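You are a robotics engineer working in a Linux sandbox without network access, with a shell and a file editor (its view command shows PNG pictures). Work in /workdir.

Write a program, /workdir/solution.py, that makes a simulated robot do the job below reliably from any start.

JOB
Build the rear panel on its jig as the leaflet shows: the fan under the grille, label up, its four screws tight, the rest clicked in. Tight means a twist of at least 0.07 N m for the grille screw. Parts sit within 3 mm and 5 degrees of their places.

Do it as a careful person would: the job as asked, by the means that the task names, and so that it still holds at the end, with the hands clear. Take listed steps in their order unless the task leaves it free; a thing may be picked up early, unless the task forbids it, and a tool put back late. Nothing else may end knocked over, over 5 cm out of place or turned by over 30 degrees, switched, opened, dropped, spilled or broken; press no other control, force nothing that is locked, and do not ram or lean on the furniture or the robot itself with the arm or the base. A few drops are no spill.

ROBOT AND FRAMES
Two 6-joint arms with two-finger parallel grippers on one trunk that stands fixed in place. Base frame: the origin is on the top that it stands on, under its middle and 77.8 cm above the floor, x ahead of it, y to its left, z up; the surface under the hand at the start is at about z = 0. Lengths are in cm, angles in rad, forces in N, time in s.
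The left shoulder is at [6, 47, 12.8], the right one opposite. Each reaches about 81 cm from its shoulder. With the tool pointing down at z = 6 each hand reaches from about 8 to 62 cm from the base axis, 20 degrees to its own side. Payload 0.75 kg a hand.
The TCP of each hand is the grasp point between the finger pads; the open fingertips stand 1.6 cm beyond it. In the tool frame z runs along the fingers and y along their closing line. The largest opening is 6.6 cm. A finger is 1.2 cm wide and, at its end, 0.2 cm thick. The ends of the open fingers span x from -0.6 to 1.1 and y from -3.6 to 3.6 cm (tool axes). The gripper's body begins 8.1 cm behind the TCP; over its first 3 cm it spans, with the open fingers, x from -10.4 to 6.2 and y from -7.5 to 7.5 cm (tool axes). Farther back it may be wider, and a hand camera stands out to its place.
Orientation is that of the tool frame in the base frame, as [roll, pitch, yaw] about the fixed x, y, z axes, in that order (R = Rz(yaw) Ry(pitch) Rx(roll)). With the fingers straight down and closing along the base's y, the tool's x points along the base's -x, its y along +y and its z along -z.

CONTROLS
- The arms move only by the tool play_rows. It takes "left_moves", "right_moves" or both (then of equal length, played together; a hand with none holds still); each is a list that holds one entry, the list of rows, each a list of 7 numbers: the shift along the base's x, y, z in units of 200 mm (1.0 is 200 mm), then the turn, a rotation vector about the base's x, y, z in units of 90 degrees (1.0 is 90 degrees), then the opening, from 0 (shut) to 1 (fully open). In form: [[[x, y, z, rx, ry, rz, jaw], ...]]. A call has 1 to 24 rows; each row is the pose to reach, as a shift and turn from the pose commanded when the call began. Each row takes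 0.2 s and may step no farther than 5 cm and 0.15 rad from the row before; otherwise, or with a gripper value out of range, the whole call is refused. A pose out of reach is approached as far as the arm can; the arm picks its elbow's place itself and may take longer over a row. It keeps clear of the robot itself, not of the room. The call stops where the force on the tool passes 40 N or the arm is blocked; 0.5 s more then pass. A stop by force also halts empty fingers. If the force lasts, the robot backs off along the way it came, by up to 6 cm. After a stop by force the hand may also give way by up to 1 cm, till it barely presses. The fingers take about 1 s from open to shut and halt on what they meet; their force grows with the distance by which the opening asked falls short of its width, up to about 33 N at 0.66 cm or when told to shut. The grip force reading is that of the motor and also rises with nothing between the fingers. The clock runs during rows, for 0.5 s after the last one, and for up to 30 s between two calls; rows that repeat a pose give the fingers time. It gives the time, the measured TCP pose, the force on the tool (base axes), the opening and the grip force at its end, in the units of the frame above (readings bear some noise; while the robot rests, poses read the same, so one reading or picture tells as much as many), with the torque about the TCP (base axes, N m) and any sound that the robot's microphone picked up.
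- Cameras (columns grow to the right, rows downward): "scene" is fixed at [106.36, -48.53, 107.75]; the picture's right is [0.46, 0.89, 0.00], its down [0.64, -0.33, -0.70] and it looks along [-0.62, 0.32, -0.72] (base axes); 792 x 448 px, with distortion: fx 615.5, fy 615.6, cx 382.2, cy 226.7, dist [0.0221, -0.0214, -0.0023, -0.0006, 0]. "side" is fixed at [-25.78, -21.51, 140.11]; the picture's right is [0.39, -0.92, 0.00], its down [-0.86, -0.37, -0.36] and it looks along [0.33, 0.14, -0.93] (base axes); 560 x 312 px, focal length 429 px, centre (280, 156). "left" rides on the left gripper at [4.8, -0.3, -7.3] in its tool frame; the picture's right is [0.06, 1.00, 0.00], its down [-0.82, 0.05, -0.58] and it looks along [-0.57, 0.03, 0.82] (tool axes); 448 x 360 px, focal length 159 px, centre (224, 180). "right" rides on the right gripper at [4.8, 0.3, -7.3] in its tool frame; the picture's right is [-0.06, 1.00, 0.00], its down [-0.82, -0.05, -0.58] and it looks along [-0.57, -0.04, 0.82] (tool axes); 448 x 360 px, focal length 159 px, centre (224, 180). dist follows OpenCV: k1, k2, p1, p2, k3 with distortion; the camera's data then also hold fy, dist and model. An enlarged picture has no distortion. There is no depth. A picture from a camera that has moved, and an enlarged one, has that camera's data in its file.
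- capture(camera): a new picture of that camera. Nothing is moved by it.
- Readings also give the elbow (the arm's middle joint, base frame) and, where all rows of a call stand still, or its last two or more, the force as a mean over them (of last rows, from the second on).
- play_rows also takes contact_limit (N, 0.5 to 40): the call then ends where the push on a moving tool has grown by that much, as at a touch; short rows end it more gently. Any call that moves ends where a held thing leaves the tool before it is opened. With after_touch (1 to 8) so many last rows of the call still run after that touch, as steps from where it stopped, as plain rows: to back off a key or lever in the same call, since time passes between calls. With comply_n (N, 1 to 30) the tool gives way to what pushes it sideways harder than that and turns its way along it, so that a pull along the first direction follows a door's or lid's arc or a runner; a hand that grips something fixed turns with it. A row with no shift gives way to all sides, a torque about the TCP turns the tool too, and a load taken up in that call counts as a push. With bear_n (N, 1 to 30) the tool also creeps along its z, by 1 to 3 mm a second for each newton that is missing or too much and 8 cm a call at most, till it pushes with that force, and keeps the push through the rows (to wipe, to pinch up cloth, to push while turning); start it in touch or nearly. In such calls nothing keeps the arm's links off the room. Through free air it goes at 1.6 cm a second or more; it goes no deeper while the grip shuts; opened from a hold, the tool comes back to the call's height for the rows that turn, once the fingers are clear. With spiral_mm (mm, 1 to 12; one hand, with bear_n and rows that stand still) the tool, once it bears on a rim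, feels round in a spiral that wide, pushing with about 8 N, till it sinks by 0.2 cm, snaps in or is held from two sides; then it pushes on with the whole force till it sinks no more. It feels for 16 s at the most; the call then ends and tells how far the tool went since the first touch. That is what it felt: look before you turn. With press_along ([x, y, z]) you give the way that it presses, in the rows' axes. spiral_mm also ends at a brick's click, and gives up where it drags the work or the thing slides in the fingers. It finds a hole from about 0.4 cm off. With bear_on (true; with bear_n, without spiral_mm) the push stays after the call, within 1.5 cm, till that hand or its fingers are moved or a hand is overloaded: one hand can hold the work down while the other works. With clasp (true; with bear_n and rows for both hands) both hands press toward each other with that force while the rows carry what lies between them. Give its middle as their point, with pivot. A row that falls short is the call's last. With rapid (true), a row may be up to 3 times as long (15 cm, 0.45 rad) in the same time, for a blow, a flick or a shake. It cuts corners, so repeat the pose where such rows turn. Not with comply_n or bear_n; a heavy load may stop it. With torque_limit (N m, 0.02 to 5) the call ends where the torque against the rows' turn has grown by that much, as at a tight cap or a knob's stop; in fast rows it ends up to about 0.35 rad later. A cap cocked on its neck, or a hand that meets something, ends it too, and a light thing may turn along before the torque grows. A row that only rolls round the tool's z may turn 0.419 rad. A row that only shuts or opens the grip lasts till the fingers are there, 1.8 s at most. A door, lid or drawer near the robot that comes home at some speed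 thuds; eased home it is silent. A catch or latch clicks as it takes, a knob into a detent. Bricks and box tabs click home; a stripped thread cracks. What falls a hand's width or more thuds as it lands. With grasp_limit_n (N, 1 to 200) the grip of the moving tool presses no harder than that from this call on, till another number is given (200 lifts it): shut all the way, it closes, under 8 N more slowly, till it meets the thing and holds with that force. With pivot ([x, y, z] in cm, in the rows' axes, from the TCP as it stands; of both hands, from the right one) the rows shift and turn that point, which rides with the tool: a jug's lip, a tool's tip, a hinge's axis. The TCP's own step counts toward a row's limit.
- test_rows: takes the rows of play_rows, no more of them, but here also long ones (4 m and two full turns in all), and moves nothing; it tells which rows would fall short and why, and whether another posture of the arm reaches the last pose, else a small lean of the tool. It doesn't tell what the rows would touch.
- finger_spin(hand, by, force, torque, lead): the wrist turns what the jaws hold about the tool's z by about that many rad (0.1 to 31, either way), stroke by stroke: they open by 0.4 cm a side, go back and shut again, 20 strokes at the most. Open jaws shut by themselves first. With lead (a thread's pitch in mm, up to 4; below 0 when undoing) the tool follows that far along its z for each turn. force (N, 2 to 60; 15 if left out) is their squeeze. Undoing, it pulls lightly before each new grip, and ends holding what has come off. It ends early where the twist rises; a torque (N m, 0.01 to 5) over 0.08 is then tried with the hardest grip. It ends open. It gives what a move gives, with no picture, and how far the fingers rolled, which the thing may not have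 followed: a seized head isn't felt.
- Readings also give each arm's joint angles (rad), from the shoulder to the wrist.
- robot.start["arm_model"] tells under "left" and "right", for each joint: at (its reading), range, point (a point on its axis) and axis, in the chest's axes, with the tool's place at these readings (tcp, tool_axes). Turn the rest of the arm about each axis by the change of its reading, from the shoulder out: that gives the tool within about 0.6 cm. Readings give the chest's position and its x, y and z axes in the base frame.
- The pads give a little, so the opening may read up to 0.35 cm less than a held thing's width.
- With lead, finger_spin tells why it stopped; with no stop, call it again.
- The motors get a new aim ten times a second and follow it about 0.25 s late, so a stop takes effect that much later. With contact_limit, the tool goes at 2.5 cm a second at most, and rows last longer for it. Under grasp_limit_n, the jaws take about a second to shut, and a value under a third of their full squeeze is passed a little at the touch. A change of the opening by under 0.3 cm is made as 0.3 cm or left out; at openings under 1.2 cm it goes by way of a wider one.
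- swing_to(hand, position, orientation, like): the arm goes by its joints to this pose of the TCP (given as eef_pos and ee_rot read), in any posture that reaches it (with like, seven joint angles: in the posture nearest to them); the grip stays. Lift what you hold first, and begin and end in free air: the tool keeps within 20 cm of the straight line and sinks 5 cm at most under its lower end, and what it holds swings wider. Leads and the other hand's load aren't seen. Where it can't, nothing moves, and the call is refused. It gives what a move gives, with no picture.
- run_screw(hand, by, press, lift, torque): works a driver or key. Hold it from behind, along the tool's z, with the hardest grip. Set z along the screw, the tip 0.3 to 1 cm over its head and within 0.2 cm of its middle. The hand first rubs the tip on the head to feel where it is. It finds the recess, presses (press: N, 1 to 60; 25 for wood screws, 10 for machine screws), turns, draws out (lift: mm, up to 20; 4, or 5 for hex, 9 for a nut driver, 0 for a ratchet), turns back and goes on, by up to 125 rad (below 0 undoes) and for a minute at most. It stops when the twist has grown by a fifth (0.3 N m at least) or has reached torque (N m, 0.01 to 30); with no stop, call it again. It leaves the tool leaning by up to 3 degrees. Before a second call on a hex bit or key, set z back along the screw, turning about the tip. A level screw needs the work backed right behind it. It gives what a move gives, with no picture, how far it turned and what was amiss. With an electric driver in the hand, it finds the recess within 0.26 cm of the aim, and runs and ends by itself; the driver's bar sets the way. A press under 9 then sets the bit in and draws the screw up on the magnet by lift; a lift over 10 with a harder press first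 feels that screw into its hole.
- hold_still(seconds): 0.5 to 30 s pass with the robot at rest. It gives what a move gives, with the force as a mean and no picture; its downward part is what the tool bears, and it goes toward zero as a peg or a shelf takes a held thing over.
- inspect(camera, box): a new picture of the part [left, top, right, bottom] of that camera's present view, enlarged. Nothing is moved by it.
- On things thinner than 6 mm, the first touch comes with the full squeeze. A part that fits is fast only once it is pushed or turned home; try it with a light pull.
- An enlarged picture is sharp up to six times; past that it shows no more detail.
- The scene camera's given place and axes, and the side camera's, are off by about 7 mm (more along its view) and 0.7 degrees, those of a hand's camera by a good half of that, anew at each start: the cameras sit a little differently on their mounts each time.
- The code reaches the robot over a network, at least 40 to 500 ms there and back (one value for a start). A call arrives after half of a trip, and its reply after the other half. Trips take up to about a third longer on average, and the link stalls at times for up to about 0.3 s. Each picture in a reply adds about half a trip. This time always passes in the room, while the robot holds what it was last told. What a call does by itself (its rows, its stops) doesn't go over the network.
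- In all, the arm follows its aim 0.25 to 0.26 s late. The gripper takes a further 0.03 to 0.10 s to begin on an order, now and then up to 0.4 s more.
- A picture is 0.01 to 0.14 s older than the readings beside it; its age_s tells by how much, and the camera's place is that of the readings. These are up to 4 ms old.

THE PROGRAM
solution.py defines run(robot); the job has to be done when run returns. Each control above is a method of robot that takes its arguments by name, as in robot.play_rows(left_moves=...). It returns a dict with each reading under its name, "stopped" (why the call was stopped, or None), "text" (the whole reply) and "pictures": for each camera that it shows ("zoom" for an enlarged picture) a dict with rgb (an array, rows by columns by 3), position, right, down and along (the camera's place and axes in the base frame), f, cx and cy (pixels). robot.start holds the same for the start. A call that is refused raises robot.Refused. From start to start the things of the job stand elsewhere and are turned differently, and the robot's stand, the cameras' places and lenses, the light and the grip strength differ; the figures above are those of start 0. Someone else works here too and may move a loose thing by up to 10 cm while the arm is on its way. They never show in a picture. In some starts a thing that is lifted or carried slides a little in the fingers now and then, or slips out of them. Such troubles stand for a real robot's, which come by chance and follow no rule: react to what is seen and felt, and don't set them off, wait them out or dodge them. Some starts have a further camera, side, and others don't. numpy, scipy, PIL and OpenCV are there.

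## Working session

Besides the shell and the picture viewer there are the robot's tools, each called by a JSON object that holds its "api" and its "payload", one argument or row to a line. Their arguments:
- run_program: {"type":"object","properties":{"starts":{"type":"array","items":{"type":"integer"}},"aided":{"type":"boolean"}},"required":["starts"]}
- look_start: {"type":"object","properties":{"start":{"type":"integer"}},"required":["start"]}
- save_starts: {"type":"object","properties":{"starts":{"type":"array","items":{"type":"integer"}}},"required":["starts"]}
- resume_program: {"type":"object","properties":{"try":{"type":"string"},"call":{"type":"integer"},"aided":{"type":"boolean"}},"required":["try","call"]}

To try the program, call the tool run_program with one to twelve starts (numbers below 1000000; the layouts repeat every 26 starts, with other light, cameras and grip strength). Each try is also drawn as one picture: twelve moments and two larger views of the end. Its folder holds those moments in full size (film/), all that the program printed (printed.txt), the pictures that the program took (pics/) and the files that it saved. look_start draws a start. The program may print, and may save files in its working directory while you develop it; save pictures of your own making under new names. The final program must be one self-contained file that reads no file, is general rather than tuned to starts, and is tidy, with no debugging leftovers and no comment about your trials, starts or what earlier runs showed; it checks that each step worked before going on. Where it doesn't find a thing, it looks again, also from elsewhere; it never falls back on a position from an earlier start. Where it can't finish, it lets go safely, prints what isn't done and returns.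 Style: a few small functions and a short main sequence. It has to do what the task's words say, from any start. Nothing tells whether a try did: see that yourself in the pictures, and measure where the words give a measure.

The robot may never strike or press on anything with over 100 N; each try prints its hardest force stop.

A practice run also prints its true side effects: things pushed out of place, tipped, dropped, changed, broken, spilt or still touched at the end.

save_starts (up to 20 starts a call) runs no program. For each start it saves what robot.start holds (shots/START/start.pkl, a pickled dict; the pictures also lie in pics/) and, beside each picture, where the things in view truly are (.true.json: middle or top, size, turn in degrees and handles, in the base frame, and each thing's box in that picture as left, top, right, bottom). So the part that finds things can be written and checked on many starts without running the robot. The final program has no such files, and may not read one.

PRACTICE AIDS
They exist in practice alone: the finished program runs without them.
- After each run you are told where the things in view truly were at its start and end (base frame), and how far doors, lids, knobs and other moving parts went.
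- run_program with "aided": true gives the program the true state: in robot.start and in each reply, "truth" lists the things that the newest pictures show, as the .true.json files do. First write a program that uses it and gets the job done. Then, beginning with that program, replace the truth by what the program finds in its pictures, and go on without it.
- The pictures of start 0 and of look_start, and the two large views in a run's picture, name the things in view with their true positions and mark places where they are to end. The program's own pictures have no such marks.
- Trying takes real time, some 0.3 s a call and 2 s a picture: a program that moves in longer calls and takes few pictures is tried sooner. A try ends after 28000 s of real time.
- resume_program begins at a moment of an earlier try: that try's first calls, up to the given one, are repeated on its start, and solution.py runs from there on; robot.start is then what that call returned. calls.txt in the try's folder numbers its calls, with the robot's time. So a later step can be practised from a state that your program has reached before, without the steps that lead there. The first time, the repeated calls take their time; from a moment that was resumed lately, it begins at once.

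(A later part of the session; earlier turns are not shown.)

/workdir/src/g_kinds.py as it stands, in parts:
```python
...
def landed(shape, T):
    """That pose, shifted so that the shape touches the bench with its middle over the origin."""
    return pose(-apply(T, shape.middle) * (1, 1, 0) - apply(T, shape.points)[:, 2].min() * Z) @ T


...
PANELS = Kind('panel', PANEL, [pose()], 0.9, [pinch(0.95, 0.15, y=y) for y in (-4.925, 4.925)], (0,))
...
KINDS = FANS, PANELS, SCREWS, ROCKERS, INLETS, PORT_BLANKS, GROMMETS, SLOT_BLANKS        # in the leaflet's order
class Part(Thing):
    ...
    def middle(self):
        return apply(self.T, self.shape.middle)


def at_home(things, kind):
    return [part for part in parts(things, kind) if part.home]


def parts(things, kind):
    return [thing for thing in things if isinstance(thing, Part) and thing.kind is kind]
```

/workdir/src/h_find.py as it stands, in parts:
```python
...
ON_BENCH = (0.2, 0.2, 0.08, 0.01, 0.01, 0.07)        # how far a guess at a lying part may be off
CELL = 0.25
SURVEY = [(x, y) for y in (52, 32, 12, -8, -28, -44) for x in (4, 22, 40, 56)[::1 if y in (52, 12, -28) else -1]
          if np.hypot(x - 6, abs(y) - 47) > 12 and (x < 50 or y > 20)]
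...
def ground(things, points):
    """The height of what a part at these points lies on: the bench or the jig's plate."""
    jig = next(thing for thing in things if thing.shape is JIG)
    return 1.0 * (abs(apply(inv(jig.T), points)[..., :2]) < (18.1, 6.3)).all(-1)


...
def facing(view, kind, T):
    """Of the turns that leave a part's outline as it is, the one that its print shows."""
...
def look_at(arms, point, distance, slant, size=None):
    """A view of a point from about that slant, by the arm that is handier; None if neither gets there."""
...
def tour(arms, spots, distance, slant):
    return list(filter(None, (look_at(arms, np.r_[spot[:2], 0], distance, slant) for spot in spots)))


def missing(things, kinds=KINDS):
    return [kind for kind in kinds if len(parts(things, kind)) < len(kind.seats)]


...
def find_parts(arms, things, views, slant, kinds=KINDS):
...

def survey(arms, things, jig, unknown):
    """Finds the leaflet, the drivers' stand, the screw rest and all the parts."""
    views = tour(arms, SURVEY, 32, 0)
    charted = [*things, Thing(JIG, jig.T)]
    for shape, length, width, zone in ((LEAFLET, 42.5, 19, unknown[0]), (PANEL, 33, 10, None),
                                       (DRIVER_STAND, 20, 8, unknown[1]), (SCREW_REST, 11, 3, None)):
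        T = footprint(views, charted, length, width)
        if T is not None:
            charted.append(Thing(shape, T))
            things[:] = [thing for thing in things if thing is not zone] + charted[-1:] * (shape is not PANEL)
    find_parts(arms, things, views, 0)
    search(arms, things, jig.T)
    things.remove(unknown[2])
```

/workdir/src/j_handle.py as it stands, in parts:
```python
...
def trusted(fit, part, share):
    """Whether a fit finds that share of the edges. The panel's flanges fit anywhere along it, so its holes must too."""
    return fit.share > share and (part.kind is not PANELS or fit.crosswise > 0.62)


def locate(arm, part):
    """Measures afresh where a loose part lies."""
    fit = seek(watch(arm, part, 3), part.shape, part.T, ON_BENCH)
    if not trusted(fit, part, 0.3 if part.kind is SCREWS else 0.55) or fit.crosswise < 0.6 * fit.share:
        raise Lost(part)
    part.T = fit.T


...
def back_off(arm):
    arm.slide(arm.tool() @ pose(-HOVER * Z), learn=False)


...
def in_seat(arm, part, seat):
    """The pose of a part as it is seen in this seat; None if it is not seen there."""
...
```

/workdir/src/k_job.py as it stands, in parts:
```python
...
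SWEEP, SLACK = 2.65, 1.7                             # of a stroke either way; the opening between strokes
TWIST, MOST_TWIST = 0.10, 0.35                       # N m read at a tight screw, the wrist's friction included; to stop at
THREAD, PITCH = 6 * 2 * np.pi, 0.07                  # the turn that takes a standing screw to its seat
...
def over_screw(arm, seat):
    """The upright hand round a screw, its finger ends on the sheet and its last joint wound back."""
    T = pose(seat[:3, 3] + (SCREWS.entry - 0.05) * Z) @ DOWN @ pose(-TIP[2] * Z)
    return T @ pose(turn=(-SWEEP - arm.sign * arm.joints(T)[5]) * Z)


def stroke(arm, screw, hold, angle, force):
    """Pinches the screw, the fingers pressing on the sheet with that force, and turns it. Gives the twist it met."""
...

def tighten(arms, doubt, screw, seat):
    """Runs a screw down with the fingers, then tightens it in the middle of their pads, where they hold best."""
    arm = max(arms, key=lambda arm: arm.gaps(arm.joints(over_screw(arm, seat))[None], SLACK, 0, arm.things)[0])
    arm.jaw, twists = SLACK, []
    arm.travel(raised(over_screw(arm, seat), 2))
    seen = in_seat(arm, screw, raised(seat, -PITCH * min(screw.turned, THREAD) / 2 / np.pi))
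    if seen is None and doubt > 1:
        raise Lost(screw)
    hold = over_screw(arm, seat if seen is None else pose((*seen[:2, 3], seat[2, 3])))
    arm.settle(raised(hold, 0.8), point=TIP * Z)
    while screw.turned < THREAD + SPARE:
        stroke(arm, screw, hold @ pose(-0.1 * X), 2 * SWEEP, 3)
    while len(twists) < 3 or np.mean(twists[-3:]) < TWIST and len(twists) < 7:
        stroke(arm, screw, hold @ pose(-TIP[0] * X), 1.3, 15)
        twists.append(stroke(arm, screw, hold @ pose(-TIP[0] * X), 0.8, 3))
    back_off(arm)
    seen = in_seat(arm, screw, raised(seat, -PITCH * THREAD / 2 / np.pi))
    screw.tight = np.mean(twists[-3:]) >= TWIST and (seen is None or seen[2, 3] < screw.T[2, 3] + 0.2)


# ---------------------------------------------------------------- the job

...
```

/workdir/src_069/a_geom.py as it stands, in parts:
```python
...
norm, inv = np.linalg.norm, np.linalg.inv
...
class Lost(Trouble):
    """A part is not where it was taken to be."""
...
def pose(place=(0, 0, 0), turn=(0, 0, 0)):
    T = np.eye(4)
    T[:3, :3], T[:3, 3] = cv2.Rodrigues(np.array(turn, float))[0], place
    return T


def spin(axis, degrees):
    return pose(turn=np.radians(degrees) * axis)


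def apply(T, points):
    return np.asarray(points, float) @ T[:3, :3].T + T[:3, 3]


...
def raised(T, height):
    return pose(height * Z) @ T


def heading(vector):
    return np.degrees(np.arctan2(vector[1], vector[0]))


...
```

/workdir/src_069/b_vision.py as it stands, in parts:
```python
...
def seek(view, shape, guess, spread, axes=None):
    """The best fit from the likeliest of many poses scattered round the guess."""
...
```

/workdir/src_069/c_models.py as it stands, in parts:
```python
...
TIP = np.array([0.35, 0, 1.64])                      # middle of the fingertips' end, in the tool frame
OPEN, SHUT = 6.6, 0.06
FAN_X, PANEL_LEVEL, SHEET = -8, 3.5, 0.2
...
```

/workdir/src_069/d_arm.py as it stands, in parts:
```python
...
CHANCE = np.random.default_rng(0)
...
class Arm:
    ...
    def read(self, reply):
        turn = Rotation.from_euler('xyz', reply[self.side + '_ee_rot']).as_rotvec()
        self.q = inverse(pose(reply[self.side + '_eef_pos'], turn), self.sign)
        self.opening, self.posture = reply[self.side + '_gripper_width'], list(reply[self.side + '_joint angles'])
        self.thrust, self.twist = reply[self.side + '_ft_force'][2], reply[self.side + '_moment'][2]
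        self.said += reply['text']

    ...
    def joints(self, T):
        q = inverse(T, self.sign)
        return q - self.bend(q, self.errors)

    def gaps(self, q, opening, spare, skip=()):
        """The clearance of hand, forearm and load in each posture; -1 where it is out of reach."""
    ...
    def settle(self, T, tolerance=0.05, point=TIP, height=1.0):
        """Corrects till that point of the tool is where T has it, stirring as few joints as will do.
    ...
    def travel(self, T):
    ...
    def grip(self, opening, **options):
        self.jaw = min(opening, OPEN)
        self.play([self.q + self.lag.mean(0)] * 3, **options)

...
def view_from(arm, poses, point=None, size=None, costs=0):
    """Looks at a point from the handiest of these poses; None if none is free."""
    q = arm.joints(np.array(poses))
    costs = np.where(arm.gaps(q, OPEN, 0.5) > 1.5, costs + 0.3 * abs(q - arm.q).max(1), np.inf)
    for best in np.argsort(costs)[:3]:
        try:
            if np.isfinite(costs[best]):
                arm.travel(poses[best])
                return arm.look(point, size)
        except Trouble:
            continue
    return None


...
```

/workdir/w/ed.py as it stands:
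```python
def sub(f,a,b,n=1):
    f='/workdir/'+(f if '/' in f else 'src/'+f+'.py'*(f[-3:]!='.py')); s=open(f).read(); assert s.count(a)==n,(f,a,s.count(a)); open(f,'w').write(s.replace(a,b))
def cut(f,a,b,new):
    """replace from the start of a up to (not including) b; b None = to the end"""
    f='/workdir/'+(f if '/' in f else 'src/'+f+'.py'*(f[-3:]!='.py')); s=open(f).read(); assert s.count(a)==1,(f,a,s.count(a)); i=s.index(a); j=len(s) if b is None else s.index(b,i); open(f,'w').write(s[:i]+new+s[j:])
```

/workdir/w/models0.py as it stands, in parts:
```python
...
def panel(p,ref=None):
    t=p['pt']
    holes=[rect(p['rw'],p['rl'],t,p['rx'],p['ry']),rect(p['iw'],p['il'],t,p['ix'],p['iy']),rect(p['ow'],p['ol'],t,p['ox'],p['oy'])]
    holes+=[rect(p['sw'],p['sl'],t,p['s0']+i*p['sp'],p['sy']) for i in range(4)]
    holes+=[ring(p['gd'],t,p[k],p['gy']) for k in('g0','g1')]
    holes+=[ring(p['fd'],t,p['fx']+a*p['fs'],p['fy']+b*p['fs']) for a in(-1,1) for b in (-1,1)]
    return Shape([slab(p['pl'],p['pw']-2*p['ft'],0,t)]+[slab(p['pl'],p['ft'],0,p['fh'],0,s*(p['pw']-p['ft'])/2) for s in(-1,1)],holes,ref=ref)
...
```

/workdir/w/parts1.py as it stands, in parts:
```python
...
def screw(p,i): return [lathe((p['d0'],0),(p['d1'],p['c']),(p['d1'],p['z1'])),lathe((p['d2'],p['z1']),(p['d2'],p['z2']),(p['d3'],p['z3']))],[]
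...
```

```bash
cd /workdir && cat w/trace.py exp/full.py exp/drop.py; cat w/lg.sh; for s in 27 28 30 31 33 34 36 38; do echo "== $s: pecks $(grep -c PECK runs/076_start$s/dev.txt)"; done
```

```text
# ---- dev tracing of the handling
def true_near(part):
    ts = [t for t in DEV['truth'] if NAMES.get(t['name']) == part.kind.name and 'yaw' in t]
    t = min(ts, key=lambda t: norm(t['centre'] - part.middle()), default=None)
    return t and (t['centre'], t['yaw'], t['tilt'])
_plan = plan
def plan(arms, part, goal, direct, doubt):
    t0 = time.process_time(); r = _plan(arms, part, goal, direct, doubt)
    if not r: dlog('PLAN none', part.kind.name, part.middle()); DEV.pop('grip', 0); return r
    arm, g, a, b, final = r; G = part.kind.grips[g]
    lean = lambda T: np.degrees(np.arccos(-(T @ G)[2, 2]))
    dlog('PLAN', part.kind.name, arm.side, 'from', part.middle().round(1), 'to', b[:3, 3].round(1), 'z %.2f' % b[2, 2], 'final', final, 'lean %.0f %.0f' % (lean(a), lean(b)), 'w', part.kind.widths[g], '%.1f s' % (time.process_time() - t0)); DEV['grip'] = G
    return r
_gauge = gauge
def gauge(arm):
    h = arm.held; _gauge(arm); d = deg(between(arm.tool() @ h, arm.tool() @ arm.held))
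    dlog('GAUGE', arm.load.kind.name, 'change', d, 'vs nominal', deg(between(inv(DEV['grip']), arm.held)) if 'grip' in DEV else '', 'w', arm.opening, 'depth %.2f' % apply(inv(arm.camera(arm.q, arm.errors)), arm.load.middle())[2])
_fit_in = fit_in
def fit_in(arm, seat):
    part = arm.load; _fit_in(arm, seat); dlog('FITTED', part.kind.name, part.middle(), true_near(part))
def wrap(name):
    f = globals()[name]
    def g(arm, seat):
        r = f(arm, seat); dlog('ENTER', name, r, deg(between(seat, arm.tool() @ arm.held)), force(arm), 'snap' in arm.said); return r
    globals()[name] = g
for n in ('lay_in', 'click_in', 'stand_in'): wrap(n)
_thumb = thumb
def thumb(arm, seat): dlog('THUMB'); return _thumb(arm, seat)
_makeshift = makeshift
def makeshift(arms, part):
    arm, g, w = _makeshift(arms, part); T = part.T @ g
    dlog('PLAN makeshift', arm.side, 'w', w, 'lean %.0f' % np.degrees(np.arccos(-T[2, 2])), 'room %.2f' % arm.gaps(arm.joints(raised(T, .3))[None], gape(w), .4, [part])[0]); return arm, g, w
_print = print
def print(*a, **k):
    if k.get('file') is None and not str(a[0]).startswith('['): dlog('PRINT', *a); DEV['troubles'] = DEV.get('troubles', 0) + 1; a = ('[%d]' % DEV['calls'], *a)
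    _print(*a, **k)
_in_seat = in_seat
def in_seat(arm, part, seat):
    T = _in_seat(arm, part, seat); dlog('SEATED', part.kind.name, T is not None and deg(between(seat, T)), true_near(part)); return T
_stroke = stroke
def stroke(arm, screw, hold, angle, force):
    r = _stroke(arm, screw, hold, angle, force); p = DEV['replies'][-2]
    dlog('STROKE', force, '%.2f' % r, 'turned %.2f' % screw.turned, 'w', p[arm.side + '_gripper_width'], 'M', p[arm.side + '_moment'][2], 'Fz', p[arm.side + '_ft_force'][2])
    return r
class Enough(Exception): pass
_pending = pending
def pending(things, mounted):
    for s in _pending(things, mounted):
        if s[0] != DEV.get('step') and 'arms' in DEV:
            if not any(a.load for a in DEV['arms']): save(s[0].replace('fit ', '').replace('tighten screw', 't').replace(' ', ''), DEV['arms'], things)
            dlog('STEP', s[0]); DEV['step'] = s[0]
            if DEV.get('verbose'): say('STEP', s[0])
            if DEV.get('until') and DEV['until'] in s[0]: raise Enough
        DEV['seen'] = DEV.get('seen', []) + [s[0]]
        if DEV.get('troubles', 0) > DEV.get('limit', 7) and 'arms' in DEV: raise Enough
        yield s
_build = build
def build(arms, things, mounted):
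    DEV['arms'] = arms; DEV['tag'] = 'work'
    try: _build(arms, things, mounted)
    finally: DEV.pop('arms'); save('end', arms, things)
def go(robot, run, tag, until=None):
    arms, things, jig = restore(robot, run, tag); DEV['until'] = until
    try: build(arms, things, raised(jig.T, PANEL_LEVEL)); withdraw(arms)
    except Enough: pass
    say('undone', [s[0] for s in _pending(things, raised(jig.T, PANEL_LEVEL))][:3])
_rummage = rummage
def rummage(arms, things, kind, last, slant):
    global seek
    fits = []; old = seek; t0 = time.process_time()
    def spy(view, *a):
        f = _seek(view, *a); fits.append((view, f)); return f
    seek = spy; n = len(things)
    try: _rummage(arms, things, kind, last, slant)
    finally: seek = old
    if fits:
        top = []
        for v, f in sorted(fits, key=lambda p: -p[1].share):
            if all(norm(apply(f.T, kind.shape.middle) - apply(g.T, kind.shape.middle)) > .8 for g in top): top.append(f)
        dlog('RUMMAGE', kind.name, len(things) > n, [('%.2f' % f.share, apply(f.T, kind.shape.middle).round(1).tolist()) for f in top[:3]], 'hits', sum(f.share > top[0].share - .08 for _, f in fits), '%.0f s' % (time.process_time() - t0))
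        draw(v, [(kind.shape, f.T) for f in top[:2]], 'rummage %.2f %.2f' % (top[0].share, top[-1 if len(top) < 2 else 1].share))
_alight = Arm.alight
def _alight2(s, T, point, tolerance, beyond):
    _alight(s, T, point, tolerance, beyond)
    if beyond == SCREWS.entry: dlog('PECK')
Arm.alight = _alight2
def experiment(robot): _run(robot)
SLIP = {}
_hold_at = hold_at
def hold_at(arm, T, tolerance):
    name = arm.load.kind.name
    if T[2, 3] > 2 and name in SLIP and SLIP[name]:
        d = SLIP[name].pop(0); arm.slide(pose(d) @ arm.tool(), learn=False); part = arm.load; arm.load = None; arm.grip(gape(arm.pinch)); arm.grip(0); part.T = pose(CHANCE.normal(0, .7, 3) * (1, 1, 0)) @ part.T
        say('DROPPED', name); raise Lost(part)
    _hold_at(arm, T, tolerance)
def experiment(robot):
    SLIP.update({'fan': [(1.5, -2, 1)], 'panel': [(2, 1.5, 0)], 'screw': [(0, -3, 0)], 'rocker': [(-1.5, -2, 0)], 'inlet': [(2, -1.5, 0)], 'port blank': [(1.5, 1, 0)], 'grommet': [(-1.8, -.3, 0)], 'slot blank': [(.5, 1, 0)]})
    k = int(robot.start['left_eef_pos'][0] * 100) % 2; say('set', k)
    for name in ('fan', 'panel') if k else ('screw', 'rocker', 'inlet'): SLIP.pop(name)
    DEV['limit'] = 16; _run(robot)
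#!/bin/bash
# lg.sh RUN [pattern] [lo] [hi]: key lines of a run's log
d=$1; [[ $d == *start* ]] || d="${d}_*"
grep -E "${2:-STEP|PLAN|GAUGE|ENTER|FITTED|PRINT|seated|TIGHT|stroke|identify}" /workdir/runs/$d/dev.txt | awk -F'[][]' -v lo=${3:-0} -v hi=${4:-99999} '$2>=lo && $2<=hi' | sed 's/array//g; s/  */ /g; s/\[ /[/g; s/ \]/]/g; s/play_rows //; s/_moves//' | cut -c1-${W:-200}
== 27: pecks 0
== 28: pecks 4
== 30: pecks 0
== 31: pecks 5
== 33: pecks 0
== 34: pecks 0
== 36: pecks 5
== 38: pecks 2
```

```bash
cd /workdir && diff src_069/k_job.py src/k_job.py; cat w/t22.py; for r in 067 068 069 076; do echo == $r; python w/t22.py $r | cut -c1-200; done
```

```text
7a8
> SPARE = 8                                            # so much more, in case the thread caught late
46c47
<     arm.jaw, twists = SLACK, [0, 0, 0]
---
>     arm.jaw, twists = SLACK, []
53,56c54,57
<     while screw.turned < THREAD - 1:
<         stroke(arm, screw, hold @ pose(-0.1 * X), min(2 * SWEEP, THREAD - screw.turned), 3)
<     while np.mean(twists[-3:]) < TWIST and len(twists) < 10:
<         stroke(arm, screw, hold @ pose(-TIP[0] * X), 1.1, 26)
---
>     while screw.turned < THREAD + SPARE:
>         stroke(arm, screw, hold @ pose(-0.1 * X), 2 * SWEEP, 3)
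>     while len(twists) < 3 or np.mean(twists[-3:]) < TWIST and len(twists) < 7:
>         stroke(arm, screw, hold @ pose(-TIP[0] * X), 1.3, 15)
71a73,77
> def fetch(arms, doubt, kind, seat):
>     """Looks for a part of this kind that has not been found so far."""
>     search(arms, arms[0].things, seat, [kind])
> 
> 
74,79c80
<     things = arms[0].things
<     if not loose(things, kind):
<         search(arms, things, seat[:3, 3], [kind])
<     choice = sorted(loose(things, kind), key=lambda part: norm(part.middle() - seat[:3, 3]))
<     if not choice:
<         raise Trouble('no %s is to be found' % kind.name)
---
>     choice = sorted(loose(arms[0].things, kind), key=lambda part: norm(part.middle() - seat[:3, 3]))
93c94
<                 yield 'fit %s %d' % (kind.name, number + 1), install, kind, mounted @ seat
---
>                 yield 'fit %s %d' % (kind.name, number + 1), install if loose(things, kind) else fetch, kind, mounted @ seat
113c114
<         tries[name] += 1
---
>         tries[name] += PATIENCE // 3 if step is fetch and not lost else 1
120c121
<                 search(arms, things, lost[-1].middle(), [lost.pop().kind])
---
>                 search(arms, things, lost[-1].T, [lost.pop().kind])
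"""true turn of each screw beyond six turns, and the entry statistics"""
import sys, glob, re, numpy as np
ex = []
for run in sys.argv[1:]:
  for f in sorted(glob.glob('/workdir/runs/%s_start*/dev.txt' % run), key=lambda f: int(f.split('start')[1].split('/')[0])):
    L = open(f).read().split('\n'); st, fin, n, tw = {}, {}, {}, {}; cur = []
    for l in L:
        m = re.search(r'STROKE (\d+) (\S+)', l)
        if m: cur.append((int(m[1]), float(m[2])))
        m = re.search(r'(FITTED|SEATED) screw .*\(\[(\S+), (\S+), (\S+)\], (\S+), (\S+)\)', l)
        if m:
            k = (round(float(m[2])), round(float(m[3])))
            if m[1] == 'FITTED': st[k] = float(m[5])
            elif float(m[4]) < 3.5: fin[k] = float(m[5]); n[k] = n.get(k, 0) + sum(a > 10 for a, _ in cur); tw[k] = cur[-1][1] if cur else tw.get(k); cur = []
    row = [((st[k] - fin[k]) % 360, n[k], tw[k]) for k in st if k in fin]; ex += [r[0] for r in row]
    print(f.split('/')[3], ' '.join('%3d(%d,%.2f)' % r for r in row))
print(np.percentile(ex, [0, 5, 25, 50, 75, 95, 100]))
== 067
067_start0  82(3,0.10)  44(2,0.20)  76(3,0.18)  26(2,0.17)
067_start1  78(3,0.13)  88(2,0.13)  84(3,0.18)  88(3,0.17)
067_start2 108(4,0.16)  58(3,0.08)  76(3,0.18)  86(3,0.17)
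067_start3 
067_start4  72(3,0.13) 321(4,0.14)  52(3,0.16)  75(3,0.11)
067_start5  25(2,0.17)  67(2,0.16)  74(3,0.15)  68(4,0.20)
067_start6 
067_start7  77(3,0.09)  86(3,0.10)  69(3,0.08) 123(3,0.19)
067_start8  92(3,0.07)  56(2,0.22)  46(2,0.18)  73(3,0.09)
067_start9  76(3,0.20)  68(4,0.17)  95(4,0.18)  64(3,0.14)
067_start10  64(3,0.09)  49(3,0.16)  32(3,0.13)  55(3,0.14)
067_start11 
[ 25.    30.5   57.5   73.5   84.5  111.75 321.  ]
== 068
068_start12  48(3,0.15)  75(6,0.12)  82(3,0.11)  68(2,0.16)
068_start13  57(3,0.13)  64(3,0.16)  89(4,0.15)  76(3,0.11)
068_start14  78(3,0.08)  53(3,0.12)  95(4,0.08)  69(7,0.18)
068_start15  67(2,0.15)  60(3,0.13)  66(2,0.16)  72(3,0.08)
068_start16  71(3,0.16)  84(3,0.09)  75(3,0.17)  94(4,0.13)
068_start17  99(3,0.14)  61(3,0.18)  78(3,0.14)  61(2,0.17)
068_start18  83(10,0.22)  59(3,0.12)  88(2,0.14)  71(3,0.17)
068_start19 
068_start20 119(3,0.07)  47(3,0.09)  66(2,0.19)  67(3,0.17)
068_start21 126(3,0.14)  75(3,0.10)  89(5,0.16)  30(3,0.13)
068_start22  82(3,0.07)  52(3,0.08) 112(13,0.15)  72(3,0.10)
068_start23  51(3,0.15)  79(4,0.13)  96(3,0.15)  56(3,0.14)
[ 30.    48.45  61.    72.    83.25 110.05 126.  ]
== 069
069_start0  63(0,-0.02)  64(0,0.08)  91(0,0.07) 136(0,0.01)
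069_start1 
069_start3 100(0,0.03)  41(0,0.04)  78(0,0.02)  86(0,0.08)
069_start5  58(0,-0.01)  71(0,-0.01)  94(0,0.02)  65(0,0.04)
069_start6  85(0,0.02)  65(0,0.05)  85(0,0.08)  77(0,-0.02)
069_start9  65(0,0.05)  57(0,-0.01)  85(0,0.01)  72(0,0.07)
069_start11  73(0,0.06)  57(0,0.01)  83(0,0.01) 105(0,0.06)
069_start19  74(0,0.00)  71(0,0.05)  76(0,0.03)  66(0,0.04)
069_start24  57(0,0.13)  56(0,0.01)  67(0,0.07) 118(0,0.07)
069_start25  80(0,0.08)  58(0,0.06) 117(0,0.05)  76(0,0.05)
[ 41.    56.75  64.75  73.5   85.   117.25 136.  ]
== 076
076_start27 
076_start28  70(3,0.20)  78(4,0.13)  90(3,0.12)
076_start30 
076_start31  86(3,0.15)  79(3,0.17) 104(3,0.17)  83(3,0.14)
076_start33 
076_start34 
076_start36  82(3,0.14)  72(3,0.09)  89(3,0.11)  92(3,0.12)
076_start38 
[ 70.   71.   78.5  83.   89.5  98.  104. ]
```

```bash
cd /workdir && grep -h "SEATED.* False" runs/06[789]_start*/dev.txt | awk '{print $3,$4}' | sort | uniq -c; grep "SEATED.* False" runs/06[89]_start*/dev.txt | cut -c1-150 | head -20; grep -h PRINT runs/06[89]_start*/dev.txt | sed 's/^\[[0-9]*\] PRINT //; s/ [0-9]:/:/' | sort | uniq -c | sort -rn | cut -c1-130; grep RUMMAGE runs/076*/dev.txt | grep -v " fan\| panel" | sed 's/runs.076_start//; s/.dev.txt//' | cut -c1-150 | head -30
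```

```text
      2 panel False
runs/068_start19/dev.txt:[264] SEATED panel False ([26.6, -2.4, 4.8], -84.0, 2)
runs/068_start19/dev.txt:[266] SEATED panel False ([26.6, -2.4, 4.8], -84.0, 2)
     19 The rear panel is built.
      9 fit screw: the screw is not where it was
      7 clear the jig: the screw cannot be put down as it is held
      6 fit screw: the screw does not go in
      5 fit panel: the panel does not sit right
      4 fit screw: no clear way for the right arm
      4 fit grommet: no grommet is to be found
      3 fit rocker: the rocker is not where it was
      3 fit panel: the panel is not where it was
      3 enough
      2 fit slot blank: the slot blank is not where it was
      2 fit grommet: row 1 steps farther than a row can; nothing moved
      2 clear the jig: the screw is not where it was
      1 real 664 s, 708 calls
      1 real 555 s, 529 calls
      1 real 2197 s, 2596 calls
      1 real 2005 s, 1971 calls
      1 real 1802 s, 1905 calls
      1 real 1727 s, 1889 calls
      1 real 1671 s, 1832 calls
      1 real 1651 s, 1861 calls
      1 real 1597 s, 1780 calls
      1 real 1514 s, 1817 calls
      1 real 1446 s, 1513 calls
      1 real 1405 s, 1736 calls
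      1 real 1381 s, 1472 calls
      1 real 1379 s, 1365 calls
      1 real 1362 s, 1340 calls
      1 real 1358 s, 1308 calls
      1 real 1314 s, 1299 calls
      1 real 1284 s, 1363 calls
      1 real 1261 s, 1251 calls
      1 real 1229 s, 1275 calls
      1 real 1215 s, 1234 calls
      1 real 1172 s, 1157 calls
      1 fit grommet: the grommet sits askew in the fingers
      1 fit grommet: the grommet is not where it was
28:[311] RUMMAGE screw True [('0.94', [24.3, 6.5, 4.1]), ('0.86', [26.0, 5.6, 4.1]), ('0.81', [25.1, 5.8, 4.1])] hits 1 7 s
28:[338] RUMMAGE screw True [('0.86', [25.7, 6.1, 4.1]), ('0.85', [23.3, 5.4, 4.4]), ('0.81', [26.9, 6.3, 4.1])] hits 43 8 s
28:[363] RUMMAGE screw True [('0.84', [23.3, 5.3, 4.4]), ('0.82', [26.3, 6.1, 4.1]), ('0.78', [27.4, 5.8, 4.0])] hits 19 7 s
28:[1050] RUMMAGE screw True [('1.00', [23.3, 6.9, 4.4]), ('1.00', [27.4, 7.2, 4.1]), ('0.93', [25.2, 2.0, 4.4])] hits 4 7 s
28:[1072] RUMMAGE screw True [('0.87', [25.1, 7.1, 4.4]), ('0.77', [27.0, 5.0, 4.4]), ('0.72', [26.3, 5.9, 4.1])] hits 14 7 s
28:[1088] RUMMAGE screw True [('0.90', [24.9, 7.0, 4.4]), ('0.83', [27.1, 5.1, 4.1]), ('0.82', [27.7, 3.6, 4.1])] hits 18 6 s
28:[1125] RUMMAGE screw True [('1.00', [20.0, 9.7, 4.4]), ('0.91', [24.7, 6.9, 4.4]), ('0.82', [27.5, 5.1, 4.1])] hits 1 8 s
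28:[1141] RUMMAGE screw True [('1.00', [23.2, 11.4, 4.4]), ('0.71', [21.1, 12.5, 4.0]), ('0.65', [22.6, 12.1, 4.1])] hits 1 6 s
28:[1161] RUMMAGE screw True [('0.72', [22.9, 12.3, 4.0]), ('0.69', [21.3, 12.9, 4.0]), ('0.67', [22.0, 13.6, 4.0])] hits 12 7 s
28:[1187] RUMMAGE screw True [('0.76', [20.8, 14.0, 4.0]), ('0.72', [21.9, 14.1, 4.0]), ('0.71', [21.2, 13.0, 4.0])] hits 6 8 s
28:[1212] RUMMAGE screw True [('0.72', [21.9, 14.1, 4.1]), ('0.69', [20.9, 12.8, 4.1]), ('0.67', [20.7, 13.7, 4.1])] hits 11 6 s
28:[1239] RUMMAGE screw True [('0.74', [21.3, 13.9, 4.0]), ('0.64', [20.8, 12.7, 4.0]), ('0.62', [22.5, 13.0, 4.0])] hits 2 8 s
31:[261] RUMMAGE screw True [('0.91', [23.0, 10.4, 4.4]), ('0.82', [25.6, 11.1, 4.4]), ('0.80', [24.3, 9.7, 4.1])] hits 13 7 s
31:[1026] RUMMAGE rocker True [('0.88', [26.3, 15.1, 4.9]), ('0.67', [26.1, 11.9, 4.5]), ('0.57', [25.3, 12.5, 4.4])] hits 4 10 s
31:[1087] RUMMAGE inlet True [('0.94', [25.4, 15.6, 4.9]), ('0.63', [25.4, 12.1, 4.9]), ('0.59', [26.3, 12.5, 4.9])] hits 41 9 s
31:[1142] RUMMAGE port blank True [('0.94', [25.2, 2.2, 4.5]), ('0.78', [25.2, 1.3, 4.5]), ('0.77', [25.2, 3.4, 4.5])] hits 36 13 s
31:[1232] RUMMAGE grommet True [('0.83', [26.4, 2.8, 4.4]), ('0.31', [29.0, 8.8, 4.4]), ('0.24', [30.9, 1.5, 4.4])] hits 50 9 s
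31:[1340] RUMMAGE slot blank True [('0.67', [26.2, -5.9, 4.6]), ('0.59', [27.0, -5.8, 4.6]), ('0.53', [24.7, -6.0, 4.6])] hits 24 12 s
31:[1355] RUMMAGE slot blank True [('0.62', [26.2, -5.9, 4.5]), ('0.61', [26.2, -7.4, 4.5]), ('0.58', [27.0, -7.4, 4.5])] hits 57 11 s
31:[1371] RUMMAGE slot blank True [('0.67', [26.2, -5.9, 4.5]), ('0.63', [26.2, -7.4, 4.5]), ('0.58', [25.1, -7.4, 4.5])] hits 52 12 s
31:[1387] RUMMAGE slot blank True [('0.66', [26.3, -5.9, 4.5]), ('0.63', [26.2, -7.4, 4.5]), ('0.60', [25.1, -7.4, 4.5])] hits 60 11 s
31:[1408] RUMMAGE slot blank True [('0.63', [26.2, -7.4, 4.5]), ('0.62', [26.2, -5.9, 4.5]), ('0.59', [25.1, -7.4, 4.5])] hits 57 11 s
31:[1429] RUMMAGE slot blank True [('0.62', [26.2, -6.4, 4.5]), ('0.58', [24.3, -7.5, 4.6]), ('0.57', [27.0, -7.5, 4.5])] hits 59 10 s
31:[1450] RUMMAGE slot blank True [('0.62', [26.2, -7.4, 4.5]), ('0.61', [26.2, -5.9, 4.5]), ('0.59', [27.0, -7.4, 4.5])] hits 68 10 s
31:[1482] RUMMAGE slot blank False [('0.54', [26.3, -7.5, 4.5]), ('0.52', [26.1, -6.2, 4.5]), ('0.51', [26.2, -9.2, 4.5])] hits 103 10 s
31:[1530] RUMMAGE slot blank False [('0.52', [26.2, -8.5, 4.5]), ('0.52', [26.1, -10.3, 4.5]), ('0.52', [26.5, -6.6, 4.7])] hits 143 11 s
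31:[1595] RUMMAGE slot blank False [('0.55', [26.2, -6.2, 4.5]), ('0.53', [26.1, -9.5, 4.5]), ('0.52', [25.9, -8.1, 4.6])] hits 80 12 s
31:[1664] RUMMAGE slot blank False [('0.56', [25.5, -6.6, 4.6]), ('0.55', [26.6, -6.6, 4.6]), ('0.55', [25.5, -5.7, 4.5])] hits 128 12 s
31:[1793] RUMMAGE slot blank True [('0.82', [25.8, -9.8, 4.5]), ('0.75', [26.7, -7.9, 4.5]), ('0.75', [26.2, -11.5, 4.5])] hits 32 11 s
36:[260] RUMMAGE screw True [('0.81', [25.4, 7.6, 4.1]), ('0.81', [23.1, 6.3, 4.4]), ('0.77', [24.5, 5.2, 4.1])] hits 11 7 s
```

```bash
cd /workdir && cat > /tmp/e1.py <<'EOF'
exec(open('/workdir/w/ed.py').read())
sub('k_job', "SPARE = 8                                            # so much more, in case the thread caught late\n", "")
cut('k_job', "def tighten(", "# ---------------------------------------------------------------- the job", '''def ease(arm, T):
    """How easily the arm takes this pose: within its reach, and with its elbow well bent."""
    q = arm.joints(T)
    return arm.gaps(q[None], SLACK, 0, arm.things)[0] - 0.3 * abs(q[2] - 1.7)


def tighten(arms, doubt, screw, seat):
    """Runs a screw down with the fingers, then tightens it in the middle of their pads, where they hold best."""
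    arm = max(arms, key=lambda arm: ease(arm, over_screw(arm, seat)))
    arm.jaw, twists = SLACK, []
    arm.travel(raised(over_screw(arm, seat), 2))
    seen = in_seat(arm, screw, raised(seat, -PITCH * min(screw.turned, THREAD) / 2 / np.pi))
    if seen is None and doubt > 1:
        raise Lost(screw)
    hold = over_screw(arm, seat if seen is None else pose((*seen[:2, 3], seat[2, 3])))
    arm.settle(raised(hold, 0.8), point=TIP * Z)
    while screw.turned < THREAD - 1:
        stroke(arm, screw, hold @ pose(-0.1 * X), min(2 * SWEEP, THREAD - screw.turned), 3)
    while len(twists) < 4 or np.mean(twists[-3:]) < TWIST and len(twists) < 8:
        stroke(arm, screw, hold @ pose(-TIP[0] * X), 1.3, 15)
        twists.append(stroke(arm, screw, hold @ pose(-TIP[0] * X), 1.1, 3))
    back_off(arm)
    seen = in_seat(arm, screw, raised(seat, -PITCH * THREAD / 2 / np.pi))
    stopped = np.mean(twists[-3:]) >= TWIST or screw.turned > THREAD + 30
    screw.tight = stopped and (seen is None or seen[2, 3] < screw.T[2, 3] + 0.2)


''')
cut('h_find', "def rummage(", "def survey(", '''def fallen(kind, last, covered):
    """A guess at how a part lies that has fallen from its last pose onto the jig, or onto the panel if that covers it."""
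    tilt = pose(turn=CHANCE.normal(0, 0.04 if covered else 0.2, 3) * (1, 1, 0))
    yaw = CHANCE.normal(heading(last[:3, 0]), 12 if len(kind.rests) == 1 else 180)
    spot = (*CHANCE.normal(apply(last, kind.shape.middle)[:2], 1.5), PANEL_LEVEL + SHEET if covered else CHANCE.uniform(0, 3.5))
    return pose(spot) @ landed(kind.shape, tilt @ spin(Z, yaw) @ kind.rests[CHANCE.integers(len(kind.rests))])


def rummage(arms, things, kind, last):
    """Looks by its edges for a part that has fallen onto the jig or the mounted panel. Two views have to agree."""
    point, covered = np.r_[apply(last, kind.shape.middle)[:2], PANEL_LEVEL], at_home(things, PANELS)
    views = [look_at(arms, point, kind.shape.radius + 15, slant, 2 * kind.shape.radius + 9) for slant in (0, 40)]
    if not all(views):
        return
    views[0].blockers = views[1].blockers = []
    spread = (0.4, 0.4, 0.1 if covered else 0.4, 0.08, 0.08, 0.1)
    fits = [seek(views[0], kind.shape, fallen(kind, last, covered), spread) for _ in range(300)]
    fits = [fit for fit in fits if all(norm((fit.T - part.T)[:2, 3]) > 0.8 for part in parts(things, kind))]
    results = [(0, None)]
    for fit in sorted(fits, key=lambda fit: -fit.share)[:40]:
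        first = seek(views[0], kind.shape, fit.T, spread)
        results.append((min(first.share, seek(views[1], kind.shape, first.T, ON_JIG).share), first.T))
    sure, T = max(results, key=lambda result: result[0])
    if sure > 0.66:
        things.append(Part(kind, facing(views[0], kind, T)))


def search(arms, things, last, kinds=KINDS):
    """Looks for missing parts: near the pose where one was last, then farther round it, then from elsewhere."""
    near = last[:3, 3]
    for reach, distance, slant in ((0, 28, 0), (24, 24, 15), (100, 30, 0), (100, 22, 30)):
        if len(kinds) == 1 and missing(things, kinds) and ground(things, near) and (reach or not at_home(things, PANELS)):
            rummage(arms, things, kinds[0], last)
        if missing(things, kinds):
            spots = [near] + [spot for spot in SURVEY if norm(spot - near[:2]) < reach]
            find_parts(arms, things, tour(arms, spots, distance, slant), slant, kinds)


''')
sub('h_find', "CELL = 0.25\n", "ON_JIG = (0.2, 0.2, 0.2, 0.05, 0.05, 0.07)           # and at one that has fallen onto the jig\nCELL = 0.25\n")
sub('j_handle', "part.shape, part.T, ON_BENCH)\n    if not trusted(fit, part, 0.3 if", "part.shape, part.T, ON_JIG if ground(arm.things, part.middle()) else ON_BENCH)\n    if not trusted(fit, part, 0.3 if")
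sub('d_arm', "                arm.travel(poses[best])\n                return arm.look", "                arm.travel(poses[best])\n                if arm.jaw < OPEN:\n                    arm.grip(OPEN)\n                return arm.look")
EOF
python /tmp/e1.py; cat w/ed.py; grep -n "view_from" src/*.py; grep -B12 -A3 "row 1 steps" runs/069_start*/dev.txt | cut -c1-230 | head -40
```

```text
def sub(f,a,b,n=1):
    f='/workdir/'+(f if '/' in f else 'src/'+f+'.py'*(f[-3:]!='.py')); s=open(f).read(); assert s.count(a)==n,(f,a,s.count(a)); open(f,'w').write(s.replace(a,b))
def cut(f,a,b,new):
    """replace from the start of a up to (not including) b; b None = to the end"""
    f='/workdir/'+(f if '/' in f else 'src/'+f+'.py'*(f[-3:]!='.py')); s=open(f).read(); assert s.count(a)==1,(f,a,s.count(a)); i=s.index(a); j=len(s) if b is None else s.index(b,i); open(f,'w').write(s[:i]+new+s[j:])
src/d_arm.py:265:def view_from(arm, poses, point=None, size=None, costs=0):
src/e_calib.py:88:        view = view_from(arm, poses)
src/h_find.py:138:        view = view_from(arm, poses, None if size is None else point, size, costs)
```

```bash
cd /workdir && grep -l "row 1 steps" runs/06*/dev.txt runs/07*/dev.txt; f=$(grep -l "row 1 steps" runs/06[89]*/dev.txt | head -1); grep -n "PRINT" $f | cut -c1-140; n=$(grep "row 1 steps" $f | head -1 | sed 's/^\[\([0-9]*\)\].*/\1/'); d=$(basename $(dirname $f)); cat w/c.sh; w/c.sh $d $((n-8)) $((n+3))
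```

```text
runs/064_start0/dev.txt
runs/068_start12/dev.txt
runs/068_start23/dev.txt
1836:[1073] PRINT fit grommet 1: row 1 steps farther than a row can; nothing moved
2381:[1365] PRINT The rear panel is built.
2382:[1365] PRINT real 1379 s, 1365 calls
#!/bin/bash
# c.sh RUN lo hi : compact call log
W=400 /workdir/w/lg.sh $1 "play_rows|PLAN|GAUGE|PRINT|ENTER|identify|SEATED|${4:-zzz}" $2 $3 | sed "s/\(left\|right\) {'[a-z]*': \([0-9]*\).*} t [0-9.]*/\2/; s/change.*vs nominal//; s/the commanded pose is now.*//; s/([a-z]* hand)//; s/stopped in row/stop/; s/, /,/g; s/(the readings.*//; s/area.*//" | cut -c1-${W:-120}
[1065] 3 [28.65,-2.07,5.2] F [0.7,-0.1,4.4] w 2.15 32.8 stop 3 : it sank and bears again,or is held from two sides; 
[1067] 6 [28.64,-2.04,5.2] F [4.7,-9.9,12.7] w 2.15 33.1 
[1068] 3 [28.63,-2.03,5.18] F [5.6,-11.7,17.1] w 2.15 33.6 
[1069] 3 [28.63,-2.02,5.17] F [2.5,-6.7,17.0] w 2.15 33.1 
[1070] 3 [28.63,-2.02,5.17] F [2.5,-8.6,22.8] w 2.15 33.5 
[1071] 3 [28.62,-2.0,5.16] F [-1.0,-0.9,24.2] w 2.15 32.5 
[1072] 3 [28.62,-2.0,5.16] F [4.7,-11.7,36.1] w 2.15 33.4 
[1073] PRINT fit grommet 1: row 1 steps farther than a row can; nothing moved
[1074] 4 [28.49,-2.02,8.4] F [-2.0,2.9,-5.2] w 3.44 0.0 
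[1074] PLAN grommet left from [28.4 -2. 3.8] to [40. 8. 0.] z 1.00 final False lean 4 0 w 2.3 0.7 s
[1075] 5 [28.56,-1.74,8.44] F [-4.7,12.2,-2.1] w 3.44 0.1 
```

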